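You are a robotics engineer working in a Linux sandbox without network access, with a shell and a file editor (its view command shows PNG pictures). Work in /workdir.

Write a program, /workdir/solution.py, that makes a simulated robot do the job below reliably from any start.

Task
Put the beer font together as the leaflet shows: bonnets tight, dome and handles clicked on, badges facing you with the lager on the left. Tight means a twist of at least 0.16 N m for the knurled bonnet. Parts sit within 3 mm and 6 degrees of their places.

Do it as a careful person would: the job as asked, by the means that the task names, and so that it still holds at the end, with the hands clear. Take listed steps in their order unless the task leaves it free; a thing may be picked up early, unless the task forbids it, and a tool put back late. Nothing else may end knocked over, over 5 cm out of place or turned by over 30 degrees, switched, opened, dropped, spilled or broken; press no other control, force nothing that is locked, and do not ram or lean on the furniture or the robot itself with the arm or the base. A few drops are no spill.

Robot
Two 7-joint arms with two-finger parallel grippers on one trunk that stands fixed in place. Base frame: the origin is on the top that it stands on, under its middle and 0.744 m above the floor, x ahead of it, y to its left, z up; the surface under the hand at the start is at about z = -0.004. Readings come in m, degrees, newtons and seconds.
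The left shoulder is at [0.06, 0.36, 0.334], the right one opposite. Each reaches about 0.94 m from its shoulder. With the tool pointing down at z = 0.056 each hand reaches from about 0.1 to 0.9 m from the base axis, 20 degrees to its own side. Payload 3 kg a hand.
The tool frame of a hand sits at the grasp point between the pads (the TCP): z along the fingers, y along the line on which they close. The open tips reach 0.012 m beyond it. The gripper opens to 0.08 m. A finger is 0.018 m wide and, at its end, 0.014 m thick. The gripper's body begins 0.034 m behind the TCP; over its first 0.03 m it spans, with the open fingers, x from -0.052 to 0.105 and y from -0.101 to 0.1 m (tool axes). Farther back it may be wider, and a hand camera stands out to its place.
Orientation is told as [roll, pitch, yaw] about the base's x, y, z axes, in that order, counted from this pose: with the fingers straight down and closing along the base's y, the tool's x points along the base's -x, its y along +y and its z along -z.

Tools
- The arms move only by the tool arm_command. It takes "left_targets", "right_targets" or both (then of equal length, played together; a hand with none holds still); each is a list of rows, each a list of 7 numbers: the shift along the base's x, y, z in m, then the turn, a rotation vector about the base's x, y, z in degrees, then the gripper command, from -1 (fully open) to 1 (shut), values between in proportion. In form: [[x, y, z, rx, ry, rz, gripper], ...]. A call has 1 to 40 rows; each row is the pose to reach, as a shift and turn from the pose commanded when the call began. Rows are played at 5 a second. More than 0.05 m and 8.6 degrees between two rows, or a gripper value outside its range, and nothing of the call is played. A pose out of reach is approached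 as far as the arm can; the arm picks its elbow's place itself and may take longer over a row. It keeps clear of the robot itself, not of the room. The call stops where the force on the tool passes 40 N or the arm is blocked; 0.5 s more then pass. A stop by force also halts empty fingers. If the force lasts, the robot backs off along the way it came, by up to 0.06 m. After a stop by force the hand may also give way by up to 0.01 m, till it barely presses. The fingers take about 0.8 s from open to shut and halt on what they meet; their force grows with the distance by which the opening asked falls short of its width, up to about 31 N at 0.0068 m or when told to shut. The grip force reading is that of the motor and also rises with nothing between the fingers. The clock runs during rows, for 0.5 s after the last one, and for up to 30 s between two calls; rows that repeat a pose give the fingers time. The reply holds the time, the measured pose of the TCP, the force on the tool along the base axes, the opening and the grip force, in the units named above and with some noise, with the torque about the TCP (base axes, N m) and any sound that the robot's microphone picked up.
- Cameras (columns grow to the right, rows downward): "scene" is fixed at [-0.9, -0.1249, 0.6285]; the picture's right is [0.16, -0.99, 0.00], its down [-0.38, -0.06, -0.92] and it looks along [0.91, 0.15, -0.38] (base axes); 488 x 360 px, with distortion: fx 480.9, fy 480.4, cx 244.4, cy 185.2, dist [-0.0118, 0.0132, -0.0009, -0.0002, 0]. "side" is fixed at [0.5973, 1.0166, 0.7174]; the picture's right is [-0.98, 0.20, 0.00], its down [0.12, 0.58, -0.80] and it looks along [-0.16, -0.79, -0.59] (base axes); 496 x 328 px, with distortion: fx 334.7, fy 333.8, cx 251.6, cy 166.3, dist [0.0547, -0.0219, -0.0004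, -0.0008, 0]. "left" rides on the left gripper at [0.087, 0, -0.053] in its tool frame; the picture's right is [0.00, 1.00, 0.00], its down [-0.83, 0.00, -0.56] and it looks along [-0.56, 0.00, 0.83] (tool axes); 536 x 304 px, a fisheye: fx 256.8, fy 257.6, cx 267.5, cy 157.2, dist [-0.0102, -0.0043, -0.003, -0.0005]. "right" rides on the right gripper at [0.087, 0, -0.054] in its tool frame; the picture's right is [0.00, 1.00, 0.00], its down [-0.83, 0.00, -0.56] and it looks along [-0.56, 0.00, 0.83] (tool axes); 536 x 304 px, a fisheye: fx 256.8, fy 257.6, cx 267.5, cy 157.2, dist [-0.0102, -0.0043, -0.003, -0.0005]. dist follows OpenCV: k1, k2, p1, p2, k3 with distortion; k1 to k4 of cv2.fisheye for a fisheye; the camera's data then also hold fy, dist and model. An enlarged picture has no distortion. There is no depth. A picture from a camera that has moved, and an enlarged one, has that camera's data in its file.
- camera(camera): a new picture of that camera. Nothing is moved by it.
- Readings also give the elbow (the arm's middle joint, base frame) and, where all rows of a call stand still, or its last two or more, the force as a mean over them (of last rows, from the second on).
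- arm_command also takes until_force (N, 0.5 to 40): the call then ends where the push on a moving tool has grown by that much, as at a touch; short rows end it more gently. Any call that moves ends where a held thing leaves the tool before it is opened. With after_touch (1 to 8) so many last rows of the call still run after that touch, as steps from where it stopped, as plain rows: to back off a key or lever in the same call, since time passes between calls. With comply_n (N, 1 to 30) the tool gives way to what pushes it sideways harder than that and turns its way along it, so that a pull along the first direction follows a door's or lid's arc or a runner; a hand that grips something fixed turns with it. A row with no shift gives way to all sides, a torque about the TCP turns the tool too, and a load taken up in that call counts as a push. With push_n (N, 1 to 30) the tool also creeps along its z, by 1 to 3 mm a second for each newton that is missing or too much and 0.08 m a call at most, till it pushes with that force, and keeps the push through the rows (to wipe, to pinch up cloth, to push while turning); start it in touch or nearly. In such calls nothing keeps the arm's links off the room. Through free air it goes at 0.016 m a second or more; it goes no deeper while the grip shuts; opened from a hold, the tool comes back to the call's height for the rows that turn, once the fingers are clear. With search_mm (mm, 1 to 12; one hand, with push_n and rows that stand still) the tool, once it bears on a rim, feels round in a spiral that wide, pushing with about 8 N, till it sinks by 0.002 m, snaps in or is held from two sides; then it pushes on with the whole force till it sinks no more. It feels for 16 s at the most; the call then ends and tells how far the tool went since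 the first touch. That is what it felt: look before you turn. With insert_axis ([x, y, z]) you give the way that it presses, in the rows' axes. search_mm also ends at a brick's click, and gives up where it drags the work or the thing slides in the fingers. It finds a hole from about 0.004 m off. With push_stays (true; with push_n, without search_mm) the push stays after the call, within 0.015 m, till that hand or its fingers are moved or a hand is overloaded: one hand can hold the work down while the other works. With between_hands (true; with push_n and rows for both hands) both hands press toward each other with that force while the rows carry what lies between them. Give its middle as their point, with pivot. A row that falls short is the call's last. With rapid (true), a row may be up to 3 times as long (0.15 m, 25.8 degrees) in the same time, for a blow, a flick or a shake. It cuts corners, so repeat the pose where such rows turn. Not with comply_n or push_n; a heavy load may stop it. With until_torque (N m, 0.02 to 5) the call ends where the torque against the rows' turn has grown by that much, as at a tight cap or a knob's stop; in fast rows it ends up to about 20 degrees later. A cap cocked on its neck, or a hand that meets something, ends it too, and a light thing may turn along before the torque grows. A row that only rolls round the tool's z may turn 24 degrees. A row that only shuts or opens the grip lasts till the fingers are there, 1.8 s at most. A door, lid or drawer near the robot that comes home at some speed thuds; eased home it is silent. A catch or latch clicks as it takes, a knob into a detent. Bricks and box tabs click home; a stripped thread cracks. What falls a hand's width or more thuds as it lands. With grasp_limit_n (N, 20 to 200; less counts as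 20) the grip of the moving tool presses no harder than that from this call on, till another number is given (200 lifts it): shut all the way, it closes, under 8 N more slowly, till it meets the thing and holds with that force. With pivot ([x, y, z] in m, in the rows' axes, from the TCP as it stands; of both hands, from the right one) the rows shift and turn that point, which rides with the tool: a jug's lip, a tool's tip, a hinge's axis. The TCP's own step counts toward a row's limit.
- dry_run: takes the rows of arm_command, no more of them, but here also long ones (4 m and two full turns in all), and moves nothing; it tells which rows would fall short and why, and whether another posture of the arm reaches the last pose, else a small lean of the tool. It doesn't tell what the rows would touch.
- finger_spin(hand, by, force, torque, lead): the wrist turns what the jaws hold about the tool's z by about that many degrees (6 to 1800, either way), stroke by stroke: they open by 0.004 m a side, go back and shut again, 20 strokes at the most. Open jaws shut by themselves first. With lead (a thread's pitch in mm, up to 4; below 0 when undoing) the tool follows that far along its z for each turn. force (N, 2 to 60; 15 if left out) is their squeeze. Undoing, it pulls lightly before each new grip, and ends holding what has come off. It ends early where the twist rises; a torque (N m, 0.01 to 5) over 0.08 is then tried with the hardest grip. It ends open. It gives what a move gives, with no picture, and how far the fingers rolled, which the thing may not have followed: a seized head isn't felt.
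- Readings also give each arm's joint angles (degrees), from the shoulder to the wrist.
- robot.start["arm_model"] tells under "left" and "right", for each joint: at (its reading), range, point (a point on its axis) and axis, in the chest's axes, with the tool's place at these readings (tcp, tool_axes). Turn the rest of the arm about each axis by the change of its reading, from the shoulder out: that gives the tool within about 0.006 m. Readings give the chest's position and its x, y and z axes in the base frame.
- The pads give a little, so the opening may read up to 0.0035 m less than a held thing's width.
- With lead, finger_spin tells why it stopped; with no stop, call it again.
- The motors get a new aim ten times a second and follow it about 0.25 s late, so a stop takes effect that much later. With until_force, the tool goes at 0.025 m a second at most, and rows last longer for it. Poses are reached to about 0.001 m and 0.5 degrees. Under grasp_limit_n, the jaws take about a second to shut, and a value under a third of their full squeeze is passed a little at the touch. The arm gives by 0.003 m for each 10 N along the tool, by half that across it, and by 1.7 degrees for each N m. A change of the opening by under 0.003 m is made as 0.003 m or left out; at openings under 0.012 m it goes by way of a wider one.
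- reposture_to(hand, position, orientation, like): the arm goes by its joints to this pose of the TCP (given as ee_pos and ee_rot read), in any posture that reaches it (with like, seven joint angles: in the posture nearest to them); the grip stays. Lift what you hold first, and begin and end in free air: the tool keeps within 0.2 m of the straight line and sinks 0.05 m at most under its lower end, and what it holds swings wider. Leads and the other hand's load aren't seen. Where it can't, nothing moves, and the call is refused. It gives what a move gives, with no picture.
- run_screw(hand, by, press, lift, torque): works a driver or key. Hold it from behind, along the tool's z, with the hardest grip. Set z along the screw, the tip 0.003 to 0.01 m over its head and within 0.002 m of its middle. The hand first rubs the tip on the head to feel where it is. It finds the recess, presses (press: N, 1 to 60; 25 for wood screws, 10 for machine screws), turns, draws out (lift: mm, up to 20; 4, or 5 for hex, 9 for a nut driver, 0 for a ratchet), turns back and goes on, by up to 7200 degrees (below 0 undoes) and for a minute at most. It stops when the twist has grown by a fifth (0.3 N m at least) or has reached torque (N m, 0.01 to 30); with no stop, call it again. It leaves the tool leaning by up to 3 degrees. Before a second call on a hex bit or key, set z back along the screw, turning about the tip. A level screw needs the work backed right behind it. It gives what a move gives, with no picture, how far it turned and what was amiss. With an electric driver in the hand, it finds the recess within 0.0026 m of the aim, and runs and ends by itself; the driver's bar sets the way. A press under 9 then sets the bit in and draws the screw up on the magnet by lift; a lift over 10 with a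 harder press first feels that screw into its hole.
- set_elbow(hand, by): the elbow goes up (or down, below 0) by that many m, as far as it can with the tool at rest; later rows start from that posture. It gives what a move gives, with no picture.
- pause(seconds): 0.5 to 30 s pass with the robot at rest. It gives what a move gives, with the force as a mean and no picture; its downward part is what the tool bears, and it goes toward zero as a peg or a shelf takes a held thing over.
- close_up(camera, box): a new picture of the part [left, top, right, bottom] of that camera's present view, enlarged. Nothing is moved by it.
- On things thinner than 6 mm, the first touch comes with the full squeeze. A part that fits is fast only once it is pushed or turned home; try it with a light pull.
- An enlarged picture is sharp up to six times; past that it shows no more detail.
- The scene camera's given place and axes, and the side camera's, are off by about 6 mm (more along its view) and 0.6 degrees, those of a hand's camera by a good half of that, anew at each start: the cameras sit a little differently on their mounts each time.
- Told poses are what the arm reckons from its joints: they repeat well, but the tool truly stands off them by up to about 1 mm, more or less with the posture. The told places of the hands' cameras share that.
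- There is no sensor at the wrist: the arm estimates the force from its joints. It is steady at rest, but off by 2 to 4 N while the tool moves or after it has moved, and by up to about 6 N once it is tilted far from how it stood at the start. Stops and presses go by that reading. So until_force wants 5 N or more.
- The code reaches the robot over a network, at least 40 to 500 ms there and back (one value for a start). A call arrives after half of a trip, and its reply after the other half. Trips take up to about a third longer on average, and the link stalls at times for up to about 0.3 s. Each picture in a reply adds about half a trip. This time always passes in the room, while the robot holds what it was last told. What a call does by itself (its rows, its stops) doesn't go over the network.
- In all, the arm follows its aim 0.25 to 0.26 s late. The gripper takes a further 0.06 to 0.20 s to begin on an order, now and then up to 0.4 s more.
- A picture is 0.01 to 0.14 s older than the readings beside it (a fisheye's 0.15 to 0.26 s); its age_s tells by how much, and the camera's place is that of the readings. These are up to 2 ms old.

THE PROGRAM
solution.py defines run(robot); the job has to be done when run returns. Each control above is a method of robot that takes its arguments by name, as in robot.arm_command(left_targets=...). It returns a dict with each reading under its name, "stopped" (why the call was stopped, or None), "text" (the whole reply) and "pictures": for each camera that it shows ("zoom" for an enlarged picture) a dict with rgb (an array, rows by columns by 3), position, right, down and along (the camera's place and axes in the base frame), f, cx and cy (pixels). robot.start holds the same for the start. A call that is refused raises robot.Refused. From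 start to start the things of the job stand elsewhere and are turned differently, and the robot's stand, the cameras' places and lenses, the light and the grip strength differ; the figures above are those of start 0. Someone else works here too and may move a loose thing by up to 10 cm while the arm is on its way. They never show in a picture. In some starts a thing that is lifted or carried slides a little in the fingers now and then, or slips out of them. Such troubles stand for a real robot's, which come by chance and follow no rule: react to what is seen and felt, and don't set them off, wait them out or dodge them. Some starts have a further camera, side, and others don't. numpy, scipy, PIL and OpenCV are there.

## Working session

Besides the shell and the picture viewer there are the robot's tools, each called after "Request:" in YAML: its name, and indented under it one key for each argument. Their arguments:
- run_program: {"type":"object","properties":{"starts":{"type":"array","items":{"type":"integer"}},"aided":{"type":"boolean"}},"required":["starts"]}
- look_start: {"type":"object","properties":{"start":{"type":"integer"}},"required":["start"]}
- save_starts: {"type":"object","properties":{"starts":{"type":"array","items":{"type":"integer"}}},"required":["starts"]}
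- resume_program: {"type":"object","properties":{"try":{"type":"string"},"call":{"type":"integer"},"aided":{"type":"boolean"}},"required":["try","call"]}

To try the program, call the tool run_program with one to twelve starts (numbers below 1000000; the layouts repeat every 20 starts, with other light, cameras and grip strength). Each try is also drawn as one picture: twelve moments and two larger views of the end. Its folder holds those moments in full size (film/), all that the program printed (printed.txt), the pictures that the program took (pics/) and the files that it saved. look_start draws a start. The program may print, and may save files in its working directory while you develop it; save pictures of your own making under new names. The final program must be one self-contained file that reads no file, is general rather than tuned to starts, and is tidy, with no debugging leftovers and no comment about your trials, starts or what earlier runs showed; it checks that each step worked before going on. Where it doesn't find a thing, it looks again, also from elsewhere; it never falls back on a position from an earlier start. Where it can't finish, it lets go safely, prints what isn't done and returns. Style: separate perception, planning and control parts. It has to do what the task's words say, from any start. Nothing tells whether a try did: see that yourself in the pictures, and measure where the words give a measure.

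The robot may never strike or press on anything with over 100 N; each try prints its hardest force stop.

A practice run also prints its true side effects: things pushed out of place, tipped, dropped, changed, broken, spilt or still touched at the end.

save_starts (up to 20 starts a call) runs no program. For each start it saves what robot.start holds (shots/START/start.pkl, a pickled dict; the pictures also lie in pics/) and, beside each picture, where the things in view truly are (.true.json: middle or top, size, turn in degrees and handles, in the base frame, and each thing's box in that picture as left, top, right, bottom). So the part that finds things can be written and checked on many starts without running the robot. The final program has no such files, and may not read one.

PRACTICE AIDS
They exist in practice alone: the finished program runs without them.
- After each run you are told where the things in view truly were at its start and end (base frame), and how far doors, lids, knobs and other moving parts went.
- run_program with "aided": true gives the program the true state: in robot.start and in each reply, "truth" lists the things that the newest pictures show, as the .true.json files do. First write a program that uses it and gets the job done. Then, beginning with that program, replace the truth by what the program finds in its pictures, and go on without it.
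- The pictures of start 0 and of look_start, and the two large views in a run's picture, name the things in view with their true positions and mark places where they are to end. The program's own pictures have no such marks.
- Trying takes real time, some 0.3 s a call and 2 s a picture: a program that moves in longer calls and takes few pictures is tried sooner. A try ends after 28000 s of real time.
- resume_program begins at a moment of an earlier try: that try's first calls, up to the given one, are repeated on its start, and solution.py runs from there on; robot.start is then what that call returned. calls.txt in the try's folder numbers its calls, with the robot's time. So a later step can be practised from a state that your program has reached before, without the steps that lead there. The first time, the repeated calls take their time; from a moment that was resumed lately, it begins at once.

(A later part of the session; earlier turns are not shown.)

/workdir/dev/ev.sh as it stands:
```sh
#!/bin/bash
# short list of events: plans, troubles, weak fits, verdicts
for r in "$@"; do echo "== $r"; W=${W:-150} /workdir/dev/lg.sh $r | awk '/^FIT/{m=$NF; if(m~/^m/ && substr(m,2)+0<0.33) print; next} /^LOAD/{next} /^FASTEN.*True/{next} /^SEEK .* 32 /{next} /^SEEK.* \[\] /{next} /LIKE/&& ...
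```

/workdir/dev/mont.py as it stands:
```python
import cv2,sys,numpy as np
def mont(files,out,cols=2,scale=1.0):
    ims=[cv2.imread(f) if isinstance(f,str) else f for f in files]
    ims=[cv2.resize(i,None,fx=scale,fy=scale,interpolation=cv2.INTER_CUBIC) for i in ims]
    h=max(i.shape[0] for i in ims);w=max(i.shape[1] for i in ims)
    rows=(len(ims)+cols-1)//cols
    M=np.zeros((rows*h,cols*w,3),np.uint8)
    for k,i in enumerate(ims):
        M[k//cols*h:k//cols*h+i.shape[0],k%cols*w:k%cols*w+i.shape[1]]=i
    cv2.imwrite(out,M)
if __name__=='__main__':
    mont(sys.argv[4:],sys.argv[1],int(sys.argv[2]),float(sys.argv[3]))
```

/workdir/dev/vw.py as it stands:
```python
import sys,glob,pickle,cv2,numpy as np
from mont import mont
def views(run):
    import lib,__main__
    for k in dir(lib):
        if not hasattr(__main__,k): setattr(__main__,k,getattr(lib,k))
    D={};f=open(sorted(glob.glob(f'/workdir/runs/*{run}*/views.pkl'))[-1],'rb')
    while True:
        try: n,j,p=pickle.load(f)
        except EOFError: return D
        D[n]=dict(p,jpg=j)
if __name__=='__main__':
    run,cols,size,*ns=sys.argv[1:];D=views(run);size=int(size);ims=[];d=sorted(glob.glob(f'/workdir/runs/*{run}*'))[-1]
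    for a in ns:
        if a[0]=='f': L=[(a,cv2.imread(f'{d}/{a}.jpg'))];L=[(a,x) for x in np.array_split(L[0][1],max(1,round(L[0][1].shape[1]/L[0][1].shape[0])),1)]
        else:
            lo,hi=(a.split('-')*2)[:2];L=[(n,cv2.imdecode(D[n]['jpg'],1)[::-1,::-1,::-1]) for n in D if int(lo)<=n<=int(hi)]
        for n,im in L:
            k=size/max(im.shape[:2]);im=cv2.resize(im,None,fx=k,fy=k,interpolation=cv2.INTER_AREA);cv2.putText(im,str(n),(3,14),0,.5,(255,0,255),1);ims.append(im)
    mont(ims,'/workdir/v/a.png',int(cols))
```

```bash
cd /workdir && dev/e.sh 040_start81 | tail -60; cat dev/e.sh; cat dev/lg.sh; cat dev/rl.py
```

```text
== 040_start81
FIT1 inspect tray g0.04>0.21 m-0.04
 tray is not where it was
SEEK tray 8 [(0.36,[137,189,4],1.0)]
#240 l 3x[0,0,0] push_n=10 search_mm=4 insert_axis=[0,0,-1] [316.1,30.1,258.5] F [1.1,0.2,0.5] w 11.0 39.8  STOP row 3 (left hand): it sank and 
SHIFT seal 10.20 (right,1.875,[0.13,0.12,-0.])
CHOOSE @289 right seal (right,tilt,-10,1.88,5.1,0.03)
#354 l 3x[0,0,0] push_n=10 search_mm=4 insert_axis=[0,0,-1] [319.7,-99.2,252.2] F [-0.2,-3.2,6.5] w 11.0 40.1  EXTRA {the left tool went since 
READ True
SHIFT handle 12.49 (right,(6.23),[0.58,-0.16,0.01])
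CHOOSE @548 right handle (right,tilt,110,6.23,1.19,0.05)
#562 r 4x[18.3,-1.2,35.6] [476.1,-149.1,86.3] F [1.6,2.1,0] w 0.0 30.4  STOP row 4 (right hand): the held thing left the tool; the commanded pose is
SETBACK stopped in row 4 (right hand): the held thing left the tool; the commanded pose is now the measured one
SEEK handle 8 [(0.09,[333,-135,17],-0.07)]
SEEK handle 24 [(0.34,[711,-200,8],0.02)]
 handle is out of reach
SEEK handle 8 [(0.38,[717,-199,7],0.12)]
 handle is out of reach
SEEK handle 8 [(0.28,[717,-199,8],0.11)]
SEEK handle 24 [(0.23,[696,-627,10],0.01)]
 handle is out of reach
SEEK handle 8 [(0.22,[717,-199,8],0.11)]
SEEK handle 24 [(0.2,[696,-629,8],0.02)]
SEEK handle 8 [(0.08,[434,-111,13],0.11)]
SEEK handle 8 [(0.11,[431,30,17],0.09)]
 handle is out of reach
SEEK handle 8 [(0.16,[717,-199,8],0.12)]
SEEK handle 24 [(0.27,[698,-630,7],0.01)]
SEEK handle 8 [(0.09,[402,-138,7],-0.08)]
SHIFT handle 11.23 (right,(5.53),[0.52,-0.31,0.01])
CHOOSE @841 right handle (right,tilt,-110,5.53,0.66,0.041)
FIT63 inspect handle g-0.02>0.14 m0.14
 handle is not where it was
SEEK handle 8 [(0.06,[701,-717,12],0.1)]
SEEK handle 24 [(0.13,[150,368,9],0.2)]
SEEK handle 8 [(0.08,[154,-355,9],0.05)]
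SEEK handle 8 [(0.09,[434,-112,13],0.13)]
SEEK handle 8 [(0.24,[293,-113,36],0.13)]
FIT64 inspect handle g-0.03>0.10 m0.11
 handle is not where it was
SEEK handle 8 [(0.22,[282,-113,33],0.02)]
SEEK handle 24 [(0.18,[696,-627,10],0.01)]
SEEK handle 8 [(0.2,[281,42,35],0.01)]
SEEK handle 8 [(0.17,[293,-112,34],0.14)]
CHOOSE @1048 right handle (left,tilt,105,2.9,1.68,0.038)
FIT65 inspect handle g0.03>0.25 m0.29
 handle lies otherwise than it seemed
#!/bin/bash
/workdir/dev/ev.sh "$@" | grep -v 'EXTRA {head' | grep -v '^ENTER.*True\|^SEEN.*True\|seen_on_seat seal\|^CHOOSE.*None\|^SHIFT.*inf\|^REFUSED\|left the tool$\|has slipped\|^#.* finge' | awk '/^CHOOSE/{split($0,a,","); if(a[4]+a[5]<4) next} /check_load/{if(substr($NF,2)+0>0.2) next} {print}' | sed -E 's/SETBACK the//; s/\.0([],])/\1/g; s/([0-9]\.[0-9][0-9])[0-9]{5,}/\1/g; s/ where it seems to be//; s/^(FIT[0-9]+ [a-z_]+ [a-z ]+) .* g/\1 g/; s/ [0-9]+s$//' | uniq
#!/bin/bash
# usage: lg.sh RUN [lo hi] : events only, or all calls between two call numbers
d=$(ls -d /workdir/runs/*$1* | tail -1)
if [ -z "$2" ]; then grep -E "^[A-Z]|EXTRA|LIKE|STOP" $d/log.txt | grep -vE "^STEP|STOP.* uf\)" ; else awk -v lo=$2 -v hi=$3 '/^  #/{n=substr($1,2)+0} n>=lo&&n<=hi' $d/log.txt | grep -v " pause "; fi | sed -E 's/^ +//; s/ +/ /g; s/, /,/g; s/\[ /[/g; s/ \]/]/g; s/t[0-9]+\/[0-9]+ //; s/arm_c //; s/until_force/uf/; s/tool-d //; s/true-belief /T/; s/find_//; s/np.float64//g; s/np.(True|False)_/\1/g; s/array//g' | if [ -z "$M" ]; then sed -E 's/M \[[^]]*\] R \[[^]]*\]//'; else cat; fi | cut -c1-${W:-210}
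"loads views and scenes saved by a run"
from lib import *
import vw,functools
@functools.lru_cache(None)
def allviews(run): return vw.views(run)
def rundir(run): return sorted(glob.glob(f'/workdir/runs/{run}*'))[-1]
def mk(run,p):
    c=Cam();c.correction=p['corr'];c.cast=p['cast'];v=unpack(dict(p,jpg=allviews(run)[p['n']]['jpg']),c);v.hand=p['more'];v.n=p['n'];return v
def fresh(*things):
    for t in things:
        if t.kind in KINDS: t.solids=KINDS[t.kind].solids
        if t.kind=='font': t.solids=font_shape()
        if t.kind=='stand': t.solids=stand_shape()
        if t.kind=='rack': t.solids=rack_shape()
def seekdata(run,name):
    allviews(run);P,S=pickle.load(open(f'{rundir(run)}/{name}.pkl','rb'));fresh(*S.things());V=[mk(run,p) for p in P];S.mask(V);return V,S
def fits(run):
    allviews(run);f=open(f'{rundir(run)}/fits.pkl','rb')
    while True:
        try: k,who,g,th,P,oth=pickle.load(f)
        except EOFError: return
        fresh(g,th,*oth);yield k,who,g,th,P,oth
def colours(v,pts):
    px=v.project(pts);r,g,b=((5.0+sample(v.smooth,px))/v.camera.cast).T
    return np.stack([np.log(r/g),np.log(g/b),np.maximum(r,g)/v.light],1)[v.seen(px)>.9]
class FakeRobot:
    def __init__(s,start): s.start=start
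def state(run,n):
    import __main__,lib
    for k in dir(lib):
        if not hasattr(__main__,k): setattr(__main__,k,getattr(lib,k))
    scene,arms,title,start=pickle.load(open(f'{rundir(run)}/state{n}.pkl','rb'));fresh(*scene.things())
    job=Job(FakeRobot(start));job.rig.planner.scene=scene
    for a,x in zip(job.rig.arms,arms): a.camera.correction,a.camera.cast,a.parked,a.opening,a.load=x
    return job
def zoom(v,th,p,r,size=330,others=()):
    m=th.point(*p);c=v.project(m);k=size/(2*r/v.pixel_size(m));M=np.array([[k,0,size/2-k*c[0]],[0,k,size/2-k*c[1]]])
    im=cv2.warpAffine((255*(v.rgb[...,::-1]/255.)**0.8).astype(np.uint8),M,(size,size),flags=cv2.INTER_CUBIC)
    P,_=v.outline(th,r/10,others)
    for u,w in (v.project(P)-c)*k+size/2: cv2.circle(im,(int(u*16),int(w*16)),12,(0,255,0),-1,cv2.LINE_AA,4)
    return im[::-1,::-1]
def truth(run,n=60):
    "truth at the last call up to n, merged"
    T=None
    for l in open(f'{rundir(run)}/truth.txt'):
        k,r=l.split(' ',1)
        if int(k)>n and T: break
        r=eval(r)
        if T is None or len(r)>=len(T)-3: T=r
    return T
def first_state(run): return min(int(f.split('state')[-1][:-4]) for f in glob.glob(f'{rundir(run)}/state*.pkl'))
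@functools.lru_cache(None)
def truths(run):
    return [(int(l.split(' ',1)[0]),l.split(' ',1)[1]) for l in open(f'{rundir(run)}/truth.txt')]
def true_at(run,n,kind,near):
    for k,r in sorted(truths(run),key=lambda x:(abs(x[0]-n)))[:6]:
        c=[x for x in eval(r) if kind in x['name']]
        if c: return min(c,key=lambda x:length(x['centre']-near))
def centre(t): return t.point(t.drawn(t.corners()).min(0)/2+t.drawn(t.corners()).max(0)/2)
RUNS=sorted(f.split('/')[-2] for f in glob.glob('/workdir/runs/*/fits.pkl') if glob.glob(f.replace('fits.pkl','truth.txt')) and glob.glob(f.replace('fits.pkl','views.pkl')))
def cases(kind=None,who=None,runs=None):
    for run in runs or RUNS:
        try:
            for k,w,g,th,P,oth in fits(run):
                if (kind is None or g.kind in kind) and (who is None or w in who):
                    yield run,k,w,g,th,[mk(run,p) for p in P],oth,true_at(run,P[-1]['n'],g.kind,centre(th))
        except (KeyError,AttributeError,TypeError) as e: print('skip',run,repr(e))
        allviews.cache_clear()
def at_truth(t,x):
    "upright thing moved to its true place"
    p=turn('z',x['yaw']+90*(t.kind in('tray','grid')));t=t.at(p);return t.at(shift(x['centre']-centre(t))@p)
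```

```bash
cd /workdir && cat src/f_find.py
```

```text
def tint_share(views, points, colour):
    """For each point, the share of the views in which it has the colour."""
    if not len(points):
        return np.zeros(0)
    middle = points.mean(0)
    radius = length(points - middle).max() + 0.01
    hits, seen = sum((view.tinted(points, colour) for view in views if view.shows(middle, radius)),
                     np.zeros((2, len(points))))
    return hits / (seen + np.clip(0.02 * len(views), 0.02, 0.4))


def merit(thing, views, tolerance, others):
    """From 0 to 1, how well edges and colour together bear a thing out."""
    kind = KINDS[thing.kind]
    tint = tint_share(views, thing.point(kind.probes), kind.colour).mean()
    return grade(thing, views, tolerance, others) * min(1, 0.3 + tint)


def resting(name, rest, scale):
    """A thing in one of its rests over the origin, in all the turns worth telling apart."""
    kind, (pose, period) = KINDS[name], rest
    pose = pose.copy()
    pose[:3, 3] *= scale * MM
    thing = Thing(name, kind.solids, pose, scale)
    count = math.ceil(math.radians(period) * thing.ball()[1] / (2.4 * kind.grain))
    return [thing.at(turn("z", yaw) @ pose) for yaw in np.linspace(0, period, count or 1, False)]


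def sweep(name, rests, scale, views, spots, count):
    """The likeliest guesses for a thing that rests on one of the spots, so many for each region."""
    kind, scores, guesses = KINDS[name], [], []
    for rest in rests:
        turns = resting(name, rest, scale)
        probes = np.array([guess.point(kind.probes) for guess in turns])
        height = probes[:, 0].mean(0)
        likely = spots[tint_share(views, spots + height, kind.colour) > 0.34]
        if kind.hollow and rest is kind.rests[0]:
            likely = likely[tint_share(views, likely + height * UP, DARK) > 0.34]
        cells = np.floor(likely[:, :2] / (0.12 if height[2] > 0.018 else 0.4)) @ [1, 100]
        for cell in np.unique(cells):
            here = likely[cells == cell]
            middle = here.mean(0)
            table = np.array([match(guess.at(shift(middle) @ guess.pose), views, here - middle,
                                    kind.grain, samples=32) for guess in turns])
            top = np.argsort(-table.max(0))[:1500]
            here, best, best_turn = here[top], table.max(0)[top], table.argmax(0)[top]
            points = here[:, None] + probes[best_turn]
            tint = tint_share(views, points.reshape(-1, 3), kind.colour).reshape(len(top), -1)
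            best *= 0.2 + tint.mean(1)
            for _ in range(count):
                index = best.argmax()
                guess = turns[best_turn[index]]
                scores.append(best[index])
                guesses.append(guess.at(shift(here[index]) @ guess.pose))
                best[length(here - here[index]) < 5 * kind.grain] = -1
    return [guesses[index] for index in np.argsort(scores)[::-1] if scores[index] > 0]


def is_round(thing):
    return isinstance(thing.solids[0], Lathe)


def is_badge(thing):
    return thing.kind.endswith("badge")


def is_large(thing):
    return thing.kind in ("tray", "grid")


def is_lying(thing):
    return abs(thing.axis[2]) < 0.6


def spun(thing, axis, degrees):
    """The thing turned about an axis through its middle."""
    middle = thing.ball()[0]
    return thing.at(shift(middle) @ turn(axis, degrees) @ shift(-middle) @ thing.pose)


def levelled(thing):
    """The thing set truly upright, or a badge truly flat, if it is nearly so."""
    axis = thing.pose[:3, 0] * thing.pose[2, 0] if is_badge(thing) and is_lying(thing) else thing.axis
    lean = angle_between(axis, UP)
    return spun(thing, np.cross(axis, UP), lean * (lean < 8))


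def print_contrast(badge, views):
    """How clearly the views show the disc that is printed near the top of a badge's face."""
    points = badge.point(lattice([-4], (0, -17, 17), (39, 41))).reshape(3, 2, 3)
    total, seen = sum((view.shade(points).sum(2) for view in views
                       if unit(badge.origin - view.eye) @ badge.pose[:3, 0] > 0.3), np.zeros((2, 3)))
    shades = total / (seen + 0.1) * (1 if badge.kind == "cider badge" else -1)
    return shades[0] - shades[1:].max()


def as_printed(badge, views):
    """A badge turned so that its print is where the views show it, or else away from them."""
    ways = [badge, *(spun(badge, axis, 180) for axis in badge.pose[:3, 2::-1].T)]
    contrasts = [print_contrast(way, views) for way in ways]
    if max(contrasts) > 0.2:
        return ways[np.argmax(contrasts)]
    return max(ways[:2], key=lambda way: (views[-1].eye - way.origin) @ way.pose[:3, 0])


def as_bored(bonnet, views):
    """A bonnet turned so that the hole in its top and the bore below are as the views show them."""
    doubt = 0.0
    for view in views:
        from_above = (view.eye - bonnet.ball()[0]) @ bonnet.axis > 0
        face = bonnet.solids[0].profile[int(from_above), 1]
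        rings = [Lathe([(radius, face)], [(radius, face)], outlined=False) for radius in (HOLE, BORE)]
        hole, bore = (match(Thing("ring", [ring], bonnet.pose, bonnet.scale), [view],
                            np.zeros((1, 3)), 0.0006)[0] for ring in rings)
        doubt += bore - hole if from_above else hole - bore
    return spun(bonnet, bonnet.pose[:3, 0], 180 * (doubt > 0.25))


def as_shown(part, views):
    """A part whose outline is the same either way round, turned as the views show it to be."""
    if is_badge(part) and is_lying(part):
        return as_printed(part, views)
    return as_bored(part, views) if part.kind == "bonnet" else part


def framing(thing, margin):
    """Balls that between them hold a thing and a margin, each small enough for one picture."""
    middle, radius = thing.ball()
    if not is_large(thing):
        return [(middle, radius + margin)]
    return [(middle + along * radius * thing.pose[:3, 1], 0.55 * radius + margin)
            for along in (-0.55, 0.55)]


def home_in(thing, views, reach, finest, others, height=0.0):
    """Searches about a resting thing's place, from coarse to fine, then fits it to the views."""
    axes = [UP, thing.pose[:3, 1]] if is_lying(thing) else [UP] * (not is_round(thing))
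    tolerance = reach / 6
    offsets = lattice(span(reach, tolerance), span(reach, tolerance), span(height, 0.003))
    while True:
        angle = math.degrees(2 * tolerance / thing.ball()[1])
        guesses = [thing] + [spun(thing, axis, sign * angle) for axis in axes for sign in (1, -1)]
        thing = best_match(guesses, views, offsets, tolerance, others)
        if tolerance < finest * MM:
            break
        tolerance *= 0.6
        near = span(4 * tolerance, 0.8 * tolerance)
        offsets = lattice(near, near, span(min(height, tolerance), tolerance))
    tilt = 10 if is_lying(thing) else 1
    return fit(thing, views, freedom((5, 5, 2), (tilt, tilt, 10)),
               np.array([2.2, 1.6, 1, 1]) * finest, others)


def settle(guess, views, reach, finest, others, height=0.0):
    """Homes in on a guess, a lying one both ways round. Returns its merit and the fit."""
    fits = [home_in(spun(guess, UP, way), views, reach, finest, others, height)
            for way in ((0, 180) if is_lying(guess) and is_round(guess) else (0,))]
    return max(((merit(thing, views, 0.7 * finest * MM, others), thing) for thing in fits),
               key=lambda pair: pair[0])


def propped(part, views, others):
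    """The best fit for a flat part that may rest on something at one side."""
    guesses = []
    for roll, pitch in lattice(span(8, 2), span(15, 3)):
        guess = spun(spun(part, part.pose[:3, 0], roll), part.pose[:3, 1], pitch)
        rise = part.corners()[:, 2].min() - guess.corners()[:, 2].min()
        guesses.append(guess.at(shift(rise * UP) @ guess.pose))
    near = span(0.008, 0.002)
    guess = best_match(guesses, views, lattice(near, near, span(0.006, 0.002)), 0.002, others)
    return fit(guess, views, freedom(3, 3), (2.5, 1.5, 1, 0.6, 0.4), others)


def find_from_near(part, views, others):
    """A resting part as close views show it, with its grade. The later views must agree alone.

    Of fits that are about as good, it takes the one that has the part nearest to where it was.
    """
    level = levelled(part)
    fits = [home_in(part, views, 0.003, 0.4, others),
            fit(level, views, freedom((5, 5, 2), (1, 1, 10)), (5, 3, 2, 1.2, 0.7, 0.4), others)]
    fits += [settle(level.at(shift(rise * UP) @ level.pose), views, 4 * KINDS[part.kind].grain, 0.4,
                    others)[1] for rise in span(0.005, 0.0025)]
    fits += [propped(level, views, others)] if is_large(part) else []
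    scores = np.array([[grades(seen, some, others) for some in (views, views[len(views) // 2:])]
                       for seen in fits]).min(1).mean(1)
    moved = length(np.array([seen.ball()[0] for seen in fits]) - part.ball()[0])
    best = (scores - 10 * np.minimum(moved, 0.005 if is_large(part) else 0.008)).argmax()
    seen = fits[best]
    if part.kind in ("seal", "bonnet"):
        seen = spun(seen, UP, 180 * (seen.axis @ part.axis < 0))
    return scores[best], as_shown(seen, views)


def find_in_hand(held, views):
    """A held part as the hand's own camera shows it, with its grade.

    It may have slid or swung between the pads, and the grid may have turned about its knob.
    The farther a fit has it from where it was, the better that fit has to be.
    """
    tool, play = views[0].tool, 20 * held.ball()[1]
    tolerance, down = max(0.7, play), unit(tool[:3, :3] @ (tool[2, :3] * [-1, 0, -1]))
    if held.kind == "seal":
        held = Thing("seal", seal_shape((views[0].opening / MM + PAD_GIVE) / held.scale),
                     held.pose, held.scale)

    def search(thing, way, pivot, degrees):
        guesses = [thing.at(pivot @ turn("y", angle) @ inverse(pivot) @ thing.pose)
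                   for angle in span(degrees, 3)]
        return best_match(guesses, views, np.outer(np.arange(-8, 17) * MM, way), tolerance * MM,
                          toll=5)

    slid = [search(held, way, held.pose @ turn("x", 90), 24 * (held.kind == "grid"))
            for way in (down, tool[:3, 2])]
    swung = [search(slid[0], down, tool, degrees) for degrees in (3, 48)]
    spread = freedom((0.6, 1, 1), (play, min(2 * play, 1.5), play), 1.5, tool)
    fits = [fit(guess, views, spread, (2 * tolerance, 1.2 * tolerance, 0.7, 0.4))
            for guess in (held, *slid, *swung)]
    moves = np.array([difference(held.pose, seen.pose) for seen in fits])
    doubts = 1 + 25 * length(moves[:, :3]) + 2.5 * np.abs(moves[:, 3:] @ tool[:3, 1])
    scores = np.array([grades(seen, views).mean() for seen in fits])
    best = (scores / doubts).argmax()
    return scores[best], fits[best]


def find_seated(part, views, others):
    """A part as it sits at or over its seat, with its grade."""
    offsets = lattice(span(0.004, 0.001), span(0.004, 0.001), np.arange(-2, 26) * MM)
    fits = [fit(guess, views, freedom(2, 4), (2, 1.2, 0.7, 0.4), others)
            for guess in (part, best_match([part], views, offsets, 0.0008, others))]
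    scores = [grade(thing, views, 0.0004, others) for thing in fits]
    return (scores[1], fits[1]) if scores[1] > scores[0] + 0.08 else (scores[0], fits[0])


def shows_seal(views, font, seat):
    """Whether the red of a seal shows in the mouth of a tap."""
    mouth = font.point(lattice(seat[0] + span(6, 1.5), seat[1] + span(6, 1.5), [TAP_TOP]))
    return tint_share(views, mouth, RED).mean() > 0.08


def find_font(views):
    """A first guess at the font, from its dark plate and then from its whole outline."""
    spots = lattice(np.arange(0, 0.75, 0.008), span(0.5, 0.008), [-0.005])
    guesses = [Thing("font", font_shape(), plate.pose @ turn("z", yaw + more)
                     @ shift(0.06 * scale, 0, 0), scale)
               for plate in sweep("plate", KINDS["plate"].rests, 1.0, views, spots, 2)[:2]
               for yaw, more, scale in lattice(range(0, 360, 90), (-2, 2), (0.96, 1.04))]
    near = span(0.016, 0.004)
    return best_match(guesses, views, lattice(near, near, span(0.008, 0.008)), 0.005)


def find_rack(font, views):
    guess = Thing("rack", rack_shape(), font.pose, font.scale)
    offsets = lattice(span(0.1, 0.004), span(0.1, 0.004) - 0.27, [0]) @ font.pose[:3, :3].T
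    return fit(best_match([guess], views, offsets, 0.003), views, freedom((5, 5, 0), (0, 0, 5)),
               (4, 3, 1.5))


def find_leaflet(font, views):
    """The leaflet, which faces much as the font does, by the dark plan on it and by its outline."""
    guess = Thing("leaflet", leaflet_shape(), font.pose)
    offsets = lattice(span(0.5, 0.007), span(0.7, 0.007), [0])

    def shade(ys):
        points = guess.point(on_leaflet(ys, (-24, -10, 5))) + offsets[:, None]
        total, seen = sum(view.shade(points) for view in views).sum(2)
        return total / (seen + 2)

    paper = np.min([shade([y]) for y in (-46, 46, 70, 160)], 0)
    contrast = np.minimum(paper - np.max([shade([y]) for y in span(28, 28)], 0), 0.6)
    likely = np.argsort(-contrast)[:400]
    plan, fits = guess.point(on_leaflet([0], [0]))[0], []
    for scale in 1.02 + span(0.09, 0.03):
        guesses = []
        for yaw in span(12, 2):
            tried = guess.at(font.pose @ turn("z", yaw), scale)
            moves = offsets[likely] + (plan - tried.point(on_leaflet([0], [0]))) * [1, 1, 0]
            scores = match(tried, views, moves, 0.006) + 0.6 * contrast[likely]
            guesses.append((scores.max(), tried.at(shift(moves[scores.argmax()]) @ tried.pose)))
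        fits.append(fit(max(guesses, key=lambda pair: pair[0])[1], views,
                        freedom((10, 10, 0), (0, 0, 3), 3), (8, 6, 4, 3)))
    return best_match(fits, views, np.zeros((1, 3)), 0.003)


class Scene:
    """Where everything is believed to be."""

    def __init__(self, font, views):
        self.font = font
        self.stand = Thing("stand", stand_shape(), np.eye(4))
        self.beyond = Thing("beyond", [Block((330, 900), (-900, 900), (0, 270))], font.pose)
        self.loose, self.fitted, self.leaflets = [], {}, []
        self.mislaid, self.disproved = [], []
        self.mask(views)
        self.rack = find_rack(font, views)
        self.leaflets.append(find_leaflet(font, views))
        self.ground = [corner for thing in (font, self.rack, *self.leaflets)
                       for corner in thing.corners()] + [(0.1, 0.4, 0), (0.1, -0.4, 0)]

    @property
    def table(self):
        return self.font.origin[2]

    def things(self, without=None):
        everything = [self.font, self.rack, self.stand, self.beyond, *self.leaflets,
                      *self.fitted.values(), *self.loose]
        return [thing for thing in everything if thing is not without]

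    def greys(self):
        """Points without colour, on the font's plate and on the leaflet's paper."""
        return np.vstack([self.font.point(lattice(span(30, 10), (-80, -60, 60, 80), [PLATE_TOP])),
                          self.leaflets[0].point(on_leaflet((-46, 46, 70, 160), span(30, 6)))])

    def disprove(self, part):
        """Notes that a part is to be sought anew, and that its place has misled once."""
        self.disproved.append(part)
        self.mislaid.append(part)

    def font_near(self, seat, views):
        """The font, placed by what close views show of it and its fittings around a seat."""
        fittings = [placed(solid, shift(step.seat)) for step, part in self.fitted.items()
                    if step.kind in ("piston", "bonnet") and step.seat != seat
                    for solid in part.solids]
        solids = [solid for solid in self.font.solids + fittings
                  if solid.distance(apply(solid.into, [seat]))[0] < 120]
        others = [part for step, part in self.fitted.items()
                  if step.kind not in ("seal", "piston", "bonnet") or step.seat == seat]
        seen = fit(Thing("font", solids, self.font.pose, self.font.scale), views,
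                   freedom(1.5, 0.05), (2.5, 1.5, 0.8, 0.5), others)
        return self.font.at(seen.pose)

    def near(self, thing, views):
        """The things that may hide some of this one in the views."""
        middle, radius = thing.ball()
        eyes = np.unique([view.eye.round(2) for view in views], axis=0)
        sight = np.linspace(middle, eyes, 30).reshape(-1, 3)
        return [other for other in self.things(thing)
                if other.distance(sight).min() < radius]

    def mask(self, views):
        """Leaves the tall fixed things, and the edges of the flat ones, out of views of the table."""
        tall = [Thing(thing.kind, [solid for solid in thing.solids
                                   if apply(solid.pose, solid.corners())[:, 2].max() > 20],
                      thing.pose, thing.scale) for thing in (self.font, self.stand)]
        plate = Thing("plate", self.font.solids[:1] + frame_shape(True), self.font.pose,
                      self.font.scale)
        aloft = [part for part in self.fitted.values() if part.origin[2] > self.table + 0.1]
        for view in views:
            view.clear[:] = 1
            view.cover([*tall, *aloft, *self.leaflets, *view.hand])
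            view.cover_edges([plate, self.stand])

    def within(self, spots):
        """Those spots that lie amid things seen to stand on the table, and so on the table."""
        hull = cv2.convexHull(np.array(self.ground)[:, :2].astype(np.float32))
        return spots[[cv2.pointPolygonTest(hull, tuple(spot[:2]), True) > 0.02 for spot in spots]]

    def beside(self, part, distance):
        """The loose parts of other kinds that come so near to this one, the nearest first."""
        gaps = {other: part.distance(other.surface(0.005)).min() for other in self.loose
                if other.kind != part.kind}
        return sorted((other for other in gaps if gaps[other] < distance), key=gaps.get)

    def spots(self, grain, around=None, radius=0.0):
        """Places on which a loose thing may rest, all over the table or around a point."""
        step = 1.25 * grain
        if around is None:
            spots = lattice(np.arange(-0.28, 0.8, step), span(0.7, step), [self.table])
        else:
            spots = lattice(around[0] + span(radius, step), around[1] + span(radius, step),
                            [self.table])
        spots = spots[self.beyond.distance(spots) > 0.001]
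        tops = {"font": PLATE_TOP, "rack": RACK_TOP, "tray": 2, "grid": 3.5}
        for base in self.things():
            if base.kind in tops:
                on = base.solids[0].distance(base.drawn(spots) * [1, 1, 0]) < 1
                spots[on, 2] = base.point(0, 0, tops[base.kind])[2]
        return spots

    def facing(self, part, views):
        """A part the way round that it is seen to be. A standing badge faces as the font does."""
        if is_badge(part) and not is_lying(part):
            return spun(part, part.axis, 180 * (part.pose[:3, 0] @ self.font.pose[:3, 0] < 0))
        return as_shown(levelled(part) if is_badge(part) else part, views)

    def seek(self, name, views, count, spots, any_rest=False):
        """Up to so many things of a kind that the views show, with their merits, the best first."""
        kind, taken, found = KINDS[name], self.things(), []

        def has_room(thing):
            return all((other.distance(thing.point(kind.probes)) < 0.0005).mean() < 0.4
                       and length(other.ball()[0] - thing.ball()[0]) > 0.01 for other in taken)

        for thing in taken:
            if thing.kind in (name, "grid") and thing in self.loose:
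                spots = spots[thing.distance(spots) > 0.004]
        guesses = sweep(name, kind.rests[:None if any_rest else kind.usual], self.font.scale,
                        views, spots, 6)
        guesses = sorted(itertools.islice(filter(has_room, guesses), 30),
                         key=lambda guess: -merit(guess, views, kind.grain, ()))
        fits = [settle(guess, views, 3 * kind.grain, 1.3, self.near(guess, views), 0.003)
                for guess in guesses[:3 + 3 * count]]
        fits = [(score * 0.75 ** sum(length(ghost.ball()[0] - thing.ball()[0]) < 0.015
                                     for ghost in self.disproved), thing) for score, thing in fits]
        for score, thing in sorted(fits, key=lambda pair: -pair[0]):
            if has_room(thing):
                found.append((score, self.facing(thing, views)))
                taken.append(thing)
        return found[:count]
```

View /workdir/runs/040_start81/film.png

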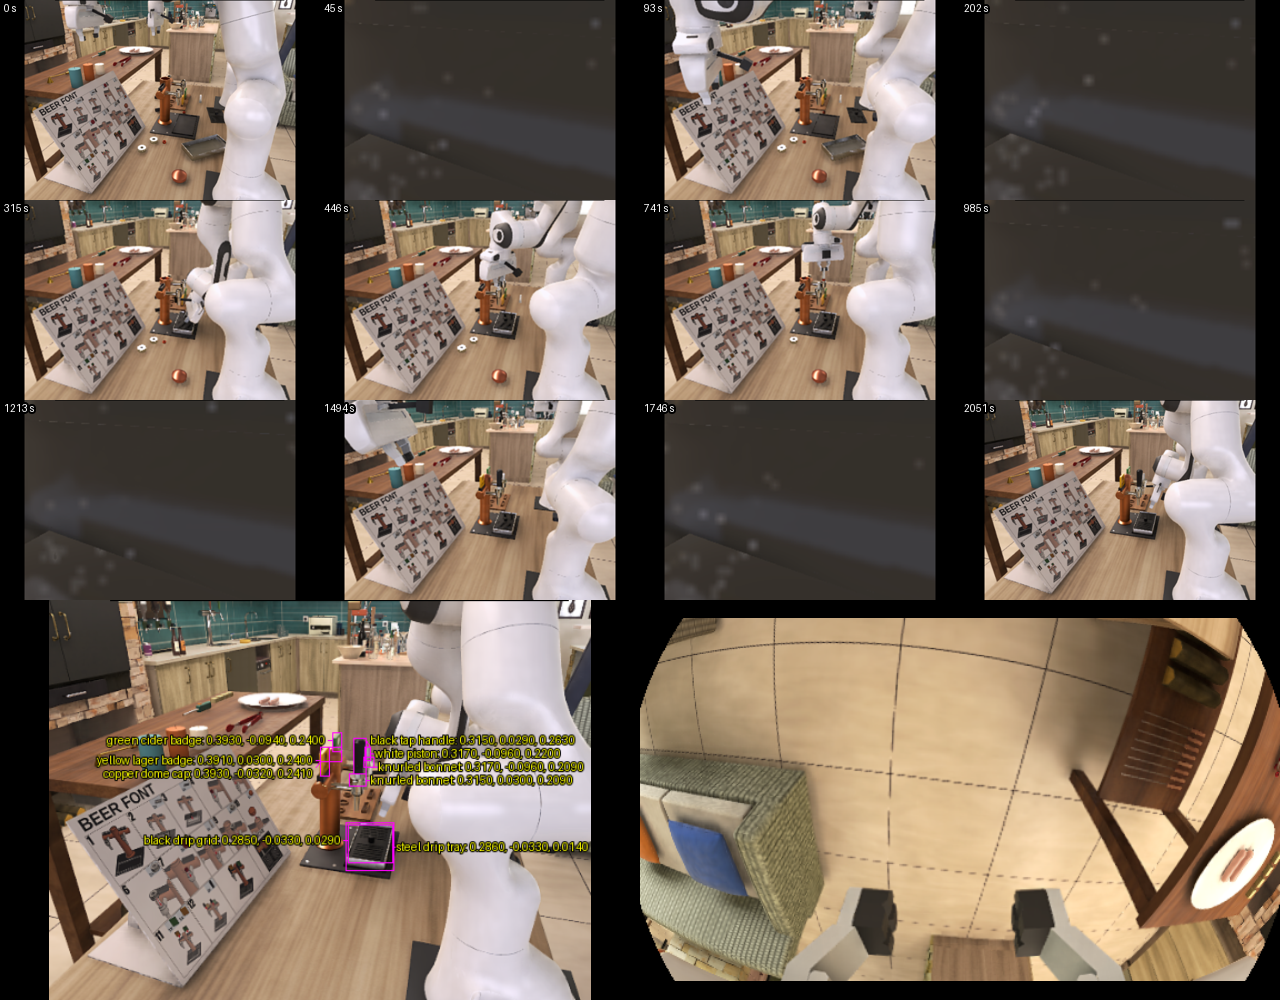

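```bash
cd /workdir && dev/lg.sh 040_start81 548 640 | head -70; cat dev/vw.py
```

```text
#549 r 3x[0.0,0.0,0.0] [282.1,47.8,310.7] F [0.0,-9.0,-5.2] w 50.2 0.0  
#550 repos r [317.0,-55.4,452.6] F [2.3,-6.1,-2.5] w 50.2 0.1 [54,-2,20,116,-49,123,-56] LIKE [66. -1. 9. 116. -49. 123. -55.]  
#551 repos r [454.7,-60.1,390.1] F [4.1,-1.0,1.5] w 50.2 0.0 [66,27,-37,79,7,127,-25]  
#552 repos r [497.5,-150.0,93.3] F [1.1,2.0,0.9] w 50.2 0.0 [67,35,-47,119,38,69,-21]  
#555 r 6x[-23.7,1.5,-44.5] uf=12 [473.4,-148.9,49.1] F [2.1,1.9,1.9] w 50.2 0.0  
FIT62 inspect handle [-1.09 -0.59 0.68] [-0.05 0.04 0.05] s1.000 g0.20>0.61 m0.62
#558 r 1x[0.8,-0.3,-1.2] [474.4,-148.4,47.7] F [2.4,1.8,1.7] w 50.2 0.1  
#559 r 8x[-16.4,1.1,-32.0] uf=7 [457.4,-147.8,16.1] F [4.1,1.7,2.0] w 50.0 0.0  
#560 r 3x[0.0,0.0,0.0] grasp_limit_n=200 [457.9,-149.5,16.2] F [3.9,-2.6,1.7] w 21.2 40.2  
#561 r 4x[0.0,-0.0,35.0] [457.4,-147.6,51.1] F [3.1,0.7,0.5] w 21.2 40.0  
#562 r 4x[18.3,-1.2,35.6] [476.1,-149.1,86.3] F [1.6,2.1,0.0] w 0.0 30.4  STOP row 4 (right hand): the held thing left the tool; the commanded pose is now the measured one 
SETBACK stopped in row 4 (right hand): the held thing left the tool; the commanded pose is now the measured one
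SETBACK the handle has slipped out of the fingers
#565 repos r [461.5,-151.9,214.8] F [1.5,1.4,0.3] w 0.0 30.8 [46,4,-23,131,15,66,-8]  
#566 repos r [472.1,-172.0,271.7] F [0.2,0.3,-1.0] w 0.0 30.3 [26,-12,-2,141,0,50,-5]  
#572 repos r [545.0,-151.5,237.0] F [-0.1,0.5,-0.3] w 0.0 29.8 [29,4,-6,129,0,47,-157]  
SEEK handle 8 [(0.09,[333.0,-135.0,17.0],-0.07)] 3s
#578 repos r [434.1,-490.0,446.3] F [2.1,0.9,0.8] w 0.0 30.1 [-15,-13,-2,114,-4,104,-7]  
#583 repos r [553.4,-205.6,446.0] F [2.5,0.5,0.5] w 0.0 29.8 [17,9,0,87,1,108,2]  
#588 repos r [395.1,1.8,446.5] F [2.5,-0.9,0.7] w 0.0 30.1 [44,5,3,93,-1,107,-2]  
#593 repos r [193.5,-70.8,446.0] F [2.9,-0.8,-1.4] w 0.0 30.4 [66,-26,-1,126,0,105,1]  
#598 repos r [464.5,-412.8,454.5] F [1.9,1.4,0.3] w 0.0 29.9 [-6,-19,-1,119,0,93,0]  
#599 repos r [145.4,-847.8,467.8] F [2.2,0.5,0.3] w 0.0 30.6 [-80,-12,0,112,0,80,0]  
#600 repos l [435.1,488.8,445.1] F [0.3,1.6,-0.2] w 23.0 0.1 [-18,-13,1,114,-3,104,-7]  
#605 repos l [553.6,206.4,444.8] F [-0.5,1.4,-0.4] w 23.0 0.0 [16,10,1,87,1,108,2]  
#610 repos l [396.0,-3.2,445.3] F [1.0,2.2,1.0] w 23.0 0.2 [43,5,5,93,-1,107,-2]  
#615 repos l [193.2,69.7,444.8] F [0.6,1.2,1.4] w 23.0 0.0 [67,-26,-1,126,0,105,1]  
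SEEK handle 24 [(0.34,[711.0,-200.0,8.0],0.02)] 9s
SHIFT handle inf None
CHOOSE @619 right handle None 9s
SETBACK the handle is out of reach where it seems to be
#620 repos l [464.6,412.2,454.0] F [0.2,0.3,0.4] w 23.0 0.1 [-6,-19,-1,119,0,93,1]  
#621 repos l [145.8,847.6,467.8] F [0.1,0.8,-0.3] w 23.0 0.1 [-79,-12,-1,112,0,80,0]  
#622 repos r [656.2,-463.8,303.5] F [1.2,-0.9,-0.7] w 0.0 29.9 [-10,4,1,124,-13,35,-112]  
#623 repos r [655.9,-198.2,251.8] F [0.2,-1.8,-1.4] w 0.0 30.1 [17,9,-2,128,-18,20,-150]  
#629 repos r [656.1,-199.4,251.6] F [-0.1,-1.6,-1.6] w 0.0 29.9 [17,9,-2,128,-18,20,-150]  
SEEK handle 8 [(0.38,[717.0,-199.0,7.0],0.12)] 2s
SHIFT handle inf None
CHOOSE @634 right handle None 8s
SETBACK the handle is out of reach where it seems to be
#635 repos r [662.5,-198.3,251.8] F [-0.5,-2.1,-1.8] w 0.0 29.8 [17,10,-2,126,-17,20,-150]  
import sys,glob,pickle,cv2,numpy as np
from mont import mont
def views(run):
    import lib,__main__
    for k in dir(lib):
        if not hasattr(__main__,k): setattr(__main__,k,getattr(lib,k))
    D={};f=open(sorted(glob.glob(f'/workdir/runs/*{run}*/views.pkl'))[-1],'rb')
    while True:
        try: n,j,p=pickle.load(f)
        except EOFError: return D
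        D[n]=dict(p,jpg=j)
if __name__=='__main__':
    run,cols,size,*ns=sys.argv[1:];D=views(run);size=int(size);ims=[];d=sorted(glob.glob(f'/workdir/runs/*{run}*'))[-1]
    for a in ns:
        if a[0]=='f': L=[(a,cv2.imread(f'{d}/{a}.jpg'))];L=[(a,x) for x in np.array_split(L[0][1],max(1,round(L[0][1].shape[1]/L[0][1].shape[0])),1)]
        else:
            lo,hi=(a.split('-')*2)[:2];L=[(n,cv2.imdecode(D[n]['jpg'],1)[::-1,::-1,::-1]) for n in D if int(lo)<=n<=int(hi)]
        for n,im in L:
            k=size/max(im.shape[:2]);im=cv2.resize(im,None,fx=k,fy=k,interpolation=cv2.INTER_AREA);cv2.putText(im,str(n),(3,14),0,.5,(255,0,255),1);ims.append(im)
    mont(ims,'/workdir/v/a.png',int(cols))
```

```bash
cd /workdir/dev && python3 vw.py 040_start81 4 300 585-587 625-628 
```

```text
(no output)
```

View /workdir/v/a.png

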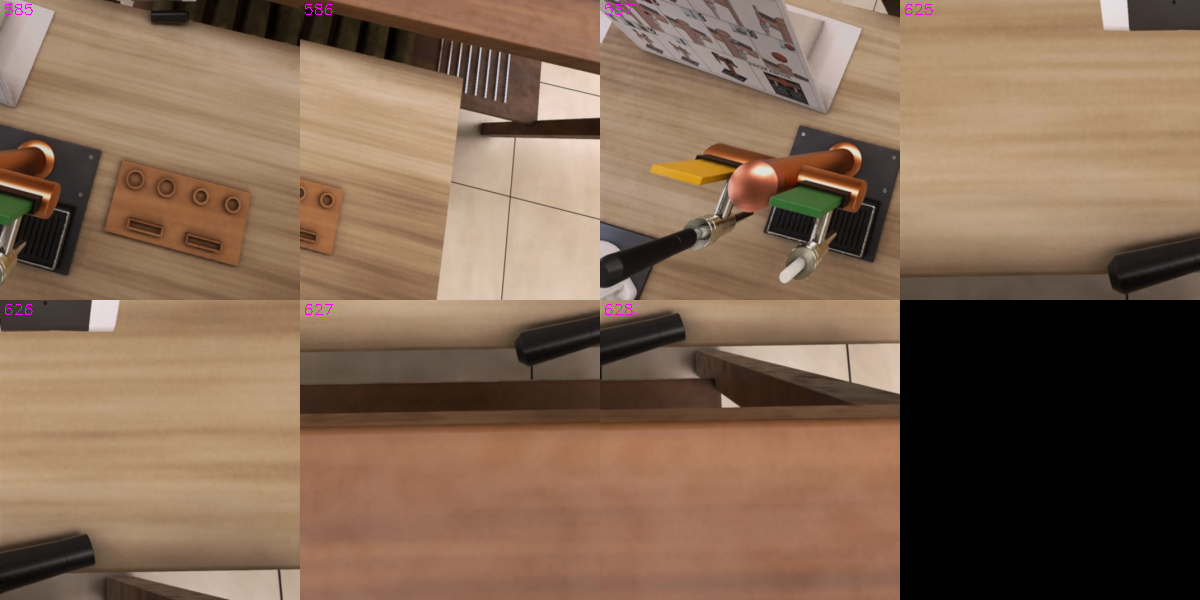

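```bash
cd /workdir/dev && cat ../src/d_view.py | sed -n 1,110p; cat lib.py; cat mont.py
```

```text
# ======================================================================================
# Perception
# ======================================================================================

def sample(image, pixels):
    """The image's values at the pixels, which may be an array of any shape."""
    flat = np.ascontiguousarray(pixels, np.float32).reshape(-1, 2)
    padded = np.resize(flat, (len(flat) // 1024 + 1, 1024, 2))
    values = cv2.remap(image, padded, None, cv2.INTER_LINEAR, borderMode=cv2.BORDER_REPLICATE)
    values = values.reshape(-1, *image.shape[2:])[:len(flat)]
    return values.reshape(*pixels.shape[:-1], *image.shape[2:])


class View:
    """An enlarged picture, which is free of distortion, with the pose of its camera."""

    def __init__(self, picture, camera, tool, opening):
        self.rgb = picture["rgb"]
        self.focal = picture["f"]
        self.centre = np.array([picture["cx"], picture["cy"]])
        self.told = shift(picture["position"])
        axes = np.column_stack([picture["right"], picture["down"], picture["along"]])
        self.told[:3, :3] = Rotation.from_matrix(axes).as_matrix()
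        self.camera, self.tool, self.opening = camera, tool, opening
        self.hand = [Thing("hand", finger_shape(opening) + HAND_BODY[:1], tool)]
        self.levels, self.fields = [], {}
        self.smooth = cv2.blur(self.rgb, (3, 3))
        self.light = np.clip(np.percentile(self.smooth[::4, ::4, 0], 70), 110, 190)
        self.clear = np.ones(self.rgb.shape[:2], np.float32)

    @property
    def pose(self):
        return self.told @ self.camera.correction

    @property
    def eye(self):
        return self.pose[:3, 3]

    def project(self, points):
        pose = self.pose
        local = (points - pose[:3, 3]) @ pose[:3, :3]
        return self.centre + self.focal * local[..., :2] / np.maximum(local[..., 2:], 1e-4)

    def rays(self, pixels):
        flat = (np.asarray(pixels, float) - self.centre) / self.focal
        return np.concatenate([flat, np.ones_like(flat[..., :1])], -1) @ self.pose[:3, :3].T

    def at_height(self, pixels, height):
        rays = self.rays(pixels)
        return self.eye + rays * ((height - self.eye[2]) / np.minimum(rays[..., 2:], -1e-3))

    def contains(self, pixels, border=3):
        size = np.array(self.rgb.shape[1::-1])
        return ((pixels >= border) & (pixels <= size - 1 - border)).all(-1)

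    def shows(self, middle, radius):
        return self.contains(self.project(middle), -radius / self.pixel_size(middle))

    def cover(self, things):
        """Leaves out the parts of the picture that these things fill."""
        for thing in things:
            for solid in thing.solids:
                points = thing.point(apply(solid.pose, solid.surface(25)))
                points = points[apply(inverse(self.pose), points)[:, 2] > 0.02]
                if len(points):
                    hull = cv2.convexHull(self.project(points).astype(np.int32))
                    cv2.fillConvexPoly(self.clear, hull, 0)
        self.fields.clear()

    def cover_edges(self, things):
        """Leaves out the edges of these things, so that they do not pass for those of others."""
        for thing in things:
            points = self.outline(thing, 0.003)[0]
            for point, pixel in zip(points, self.project(points).round().astype(int)):
                cv2.circle(self.clear, pixel, round(0.0025 / self.pixel_size(point)), 0, -1)
        self.fields.clear()

    def seen(self, pixels):
        return sample(self.clear, pixels) * self.contains(pixels)

    def pixel_size(self, point):
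        return max(apply(inverse(self.pose), point)[2], 0.03) / self.focal

    def normals(self, points, along):
        """The unit normals, in the picture, of edges through the points."""
        step = unit(self.project(points + along * 1e-4) - self.project(points))
        return np.stack([-step[:, 1], step[:, 0]], 1)

    def level(self, index):
        """The picture halved so many times, its dark tones stretched and its colours deepened."""
        if not self.levels:
            tones = 26 * np.sqrt(self.rgb.astype(np.float32) + 20)
            hues = cv2.GaussianBlur(tones - tones.mean(2, keepdims=True), (0, 0), 1.0)
            self.levels.append(cv2.GaussianBlur(tones, (0, 0), 0.7) + 2 * hues)
        while len(self.levels) <= index:
            self.levels.append(cv2.pyrDown(self.levels[-1]))
        return self.levels[index]

    def colours(self, points):
        """The colours of those points that are seen, and which these are."""
        pixels = self.project(points)
        seen = self.seen(pixels) > 0.9
        return 5.0 + sample(self.smooth, pixels[seen]), seen

    def tinted(self, points, colour):
        """For each point: whether it has a colour in that range, and whether it is seen at all."""
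        colours, seen = self.colours(points)
        red, green, blue = (colours / self.camera.cast).T
        found = np.stack([np.log(red / green), np.log(green / blue),
import os
os.environ["OMP_NUM_THREADS"]=os.environ["OPENBLAS_NUM_THREADS"]="1"
import glob,os
for _f in sorted(glob.glob('/workdir/src/*.py')):
    exec(compile(open(_f).read(),_f,'exec'),globals())
import pickle
from mont import mont
class Cam:
    def __init__(s): s.correction=np.eye(4);s.cast=np.array([1,.9,.8])
def draw(view,things,spacing=1.5e-3,scale=1,flip=True,color=(0,255,0)):
    im=cv2.resize(view.rgb[...,::-1],None,fx=scale,fy=scale,interpolation=cv2.INTER_CUBIC)
    for t in things:
        P,_=view.outline(t,spacing)
        for u,v in (view.project(P)+0.5)*scale-0.5:
            cv2.circle(im,(int(u*16),int(v*16)),8,color,-1,cv2.LINE_AA,4)
    return im[::-1,::-1].copy() if flip else im
def unpack(p,cam):
    rgb=cv2.imdecode(p['jpg'],1);T=p['told']
    pic=dict(rgb=rgb,f=p['f'],cx=p['cx'],cy=p['cy'],position=T[:3,3],right=T[:3,0],down=T[:3,1],along=T[:3,2])
    v=View(pic,cam,*p['hand']);v.side=p['side']
    return v
np.set_printoptions(suppress=True,linewidth=170,precision=3)
def crops(V,th,n=3,size=260,others=(),dots=True,grow=1.5):
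    m,r=th.ball();out=[]
    V=sorted([v for v in V if v.seen(v.project(m)[None])[0]>0],key=lambda v:v.pixel_size(m)-v.contains(v.project(m),r/v.pixel_size(m)))
    for v in V[:n]:
        c=v.project(m);k=size/(2*grow*r/v.pixel_size(m));M=np.array([[k,0,size/2-k*c[0]],[0,k,size/2-k*c[1]]])
        im=cv2.warpAffine((255*(v.rgb[...,::-1]/255.)**0.7).astype(np.uint8),M,(size,size),flags=cv2.INTER_CUBIC)
        P,_=v.outline(th,r/12,others)
        if dots:
          for u,w in (v.project(P)-c)*k+size/2: cv2.circle(im,(int(u*16),int(w*16)),10,(0,255,0),-1,cv2.LINE_AA,4)
        out.append(im[::-1,::-1])
    return out+[np.zeros((size,size,3),np.uint8)]*(n-len(out))
import cv2,sys,numpy as np
def mont(files,out,cols=2,scale=1.0):
    ims=[cv2.imread(f) if isinstance(f,str) else f for f in files]
    ims=[cv2.resize(i,None,fx=scale,fy=scale,interpolation=cv2.INTER_CUBIC) for i in ims]
    h=max(i.shape[0] for i in ims);w=max(i.shape[1] for i in ims)
    rows=(len(ims)+cols-1)//cols
    M=np.zeros((rows*h,cols*w,3),np.uint8)
    for k,i in enumerate(ims):
        M[k//cols*h:k//cols*h+i.shape[0],k%cols*w:k%cols*w+i.shape[1]]=i
    cv2.imwrite(out,M)
if __name__=='__main__':
    mont(sys.argv[4:],sys.argv[1],int(sys.argv[2]),float(sys.argv[3]))
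```

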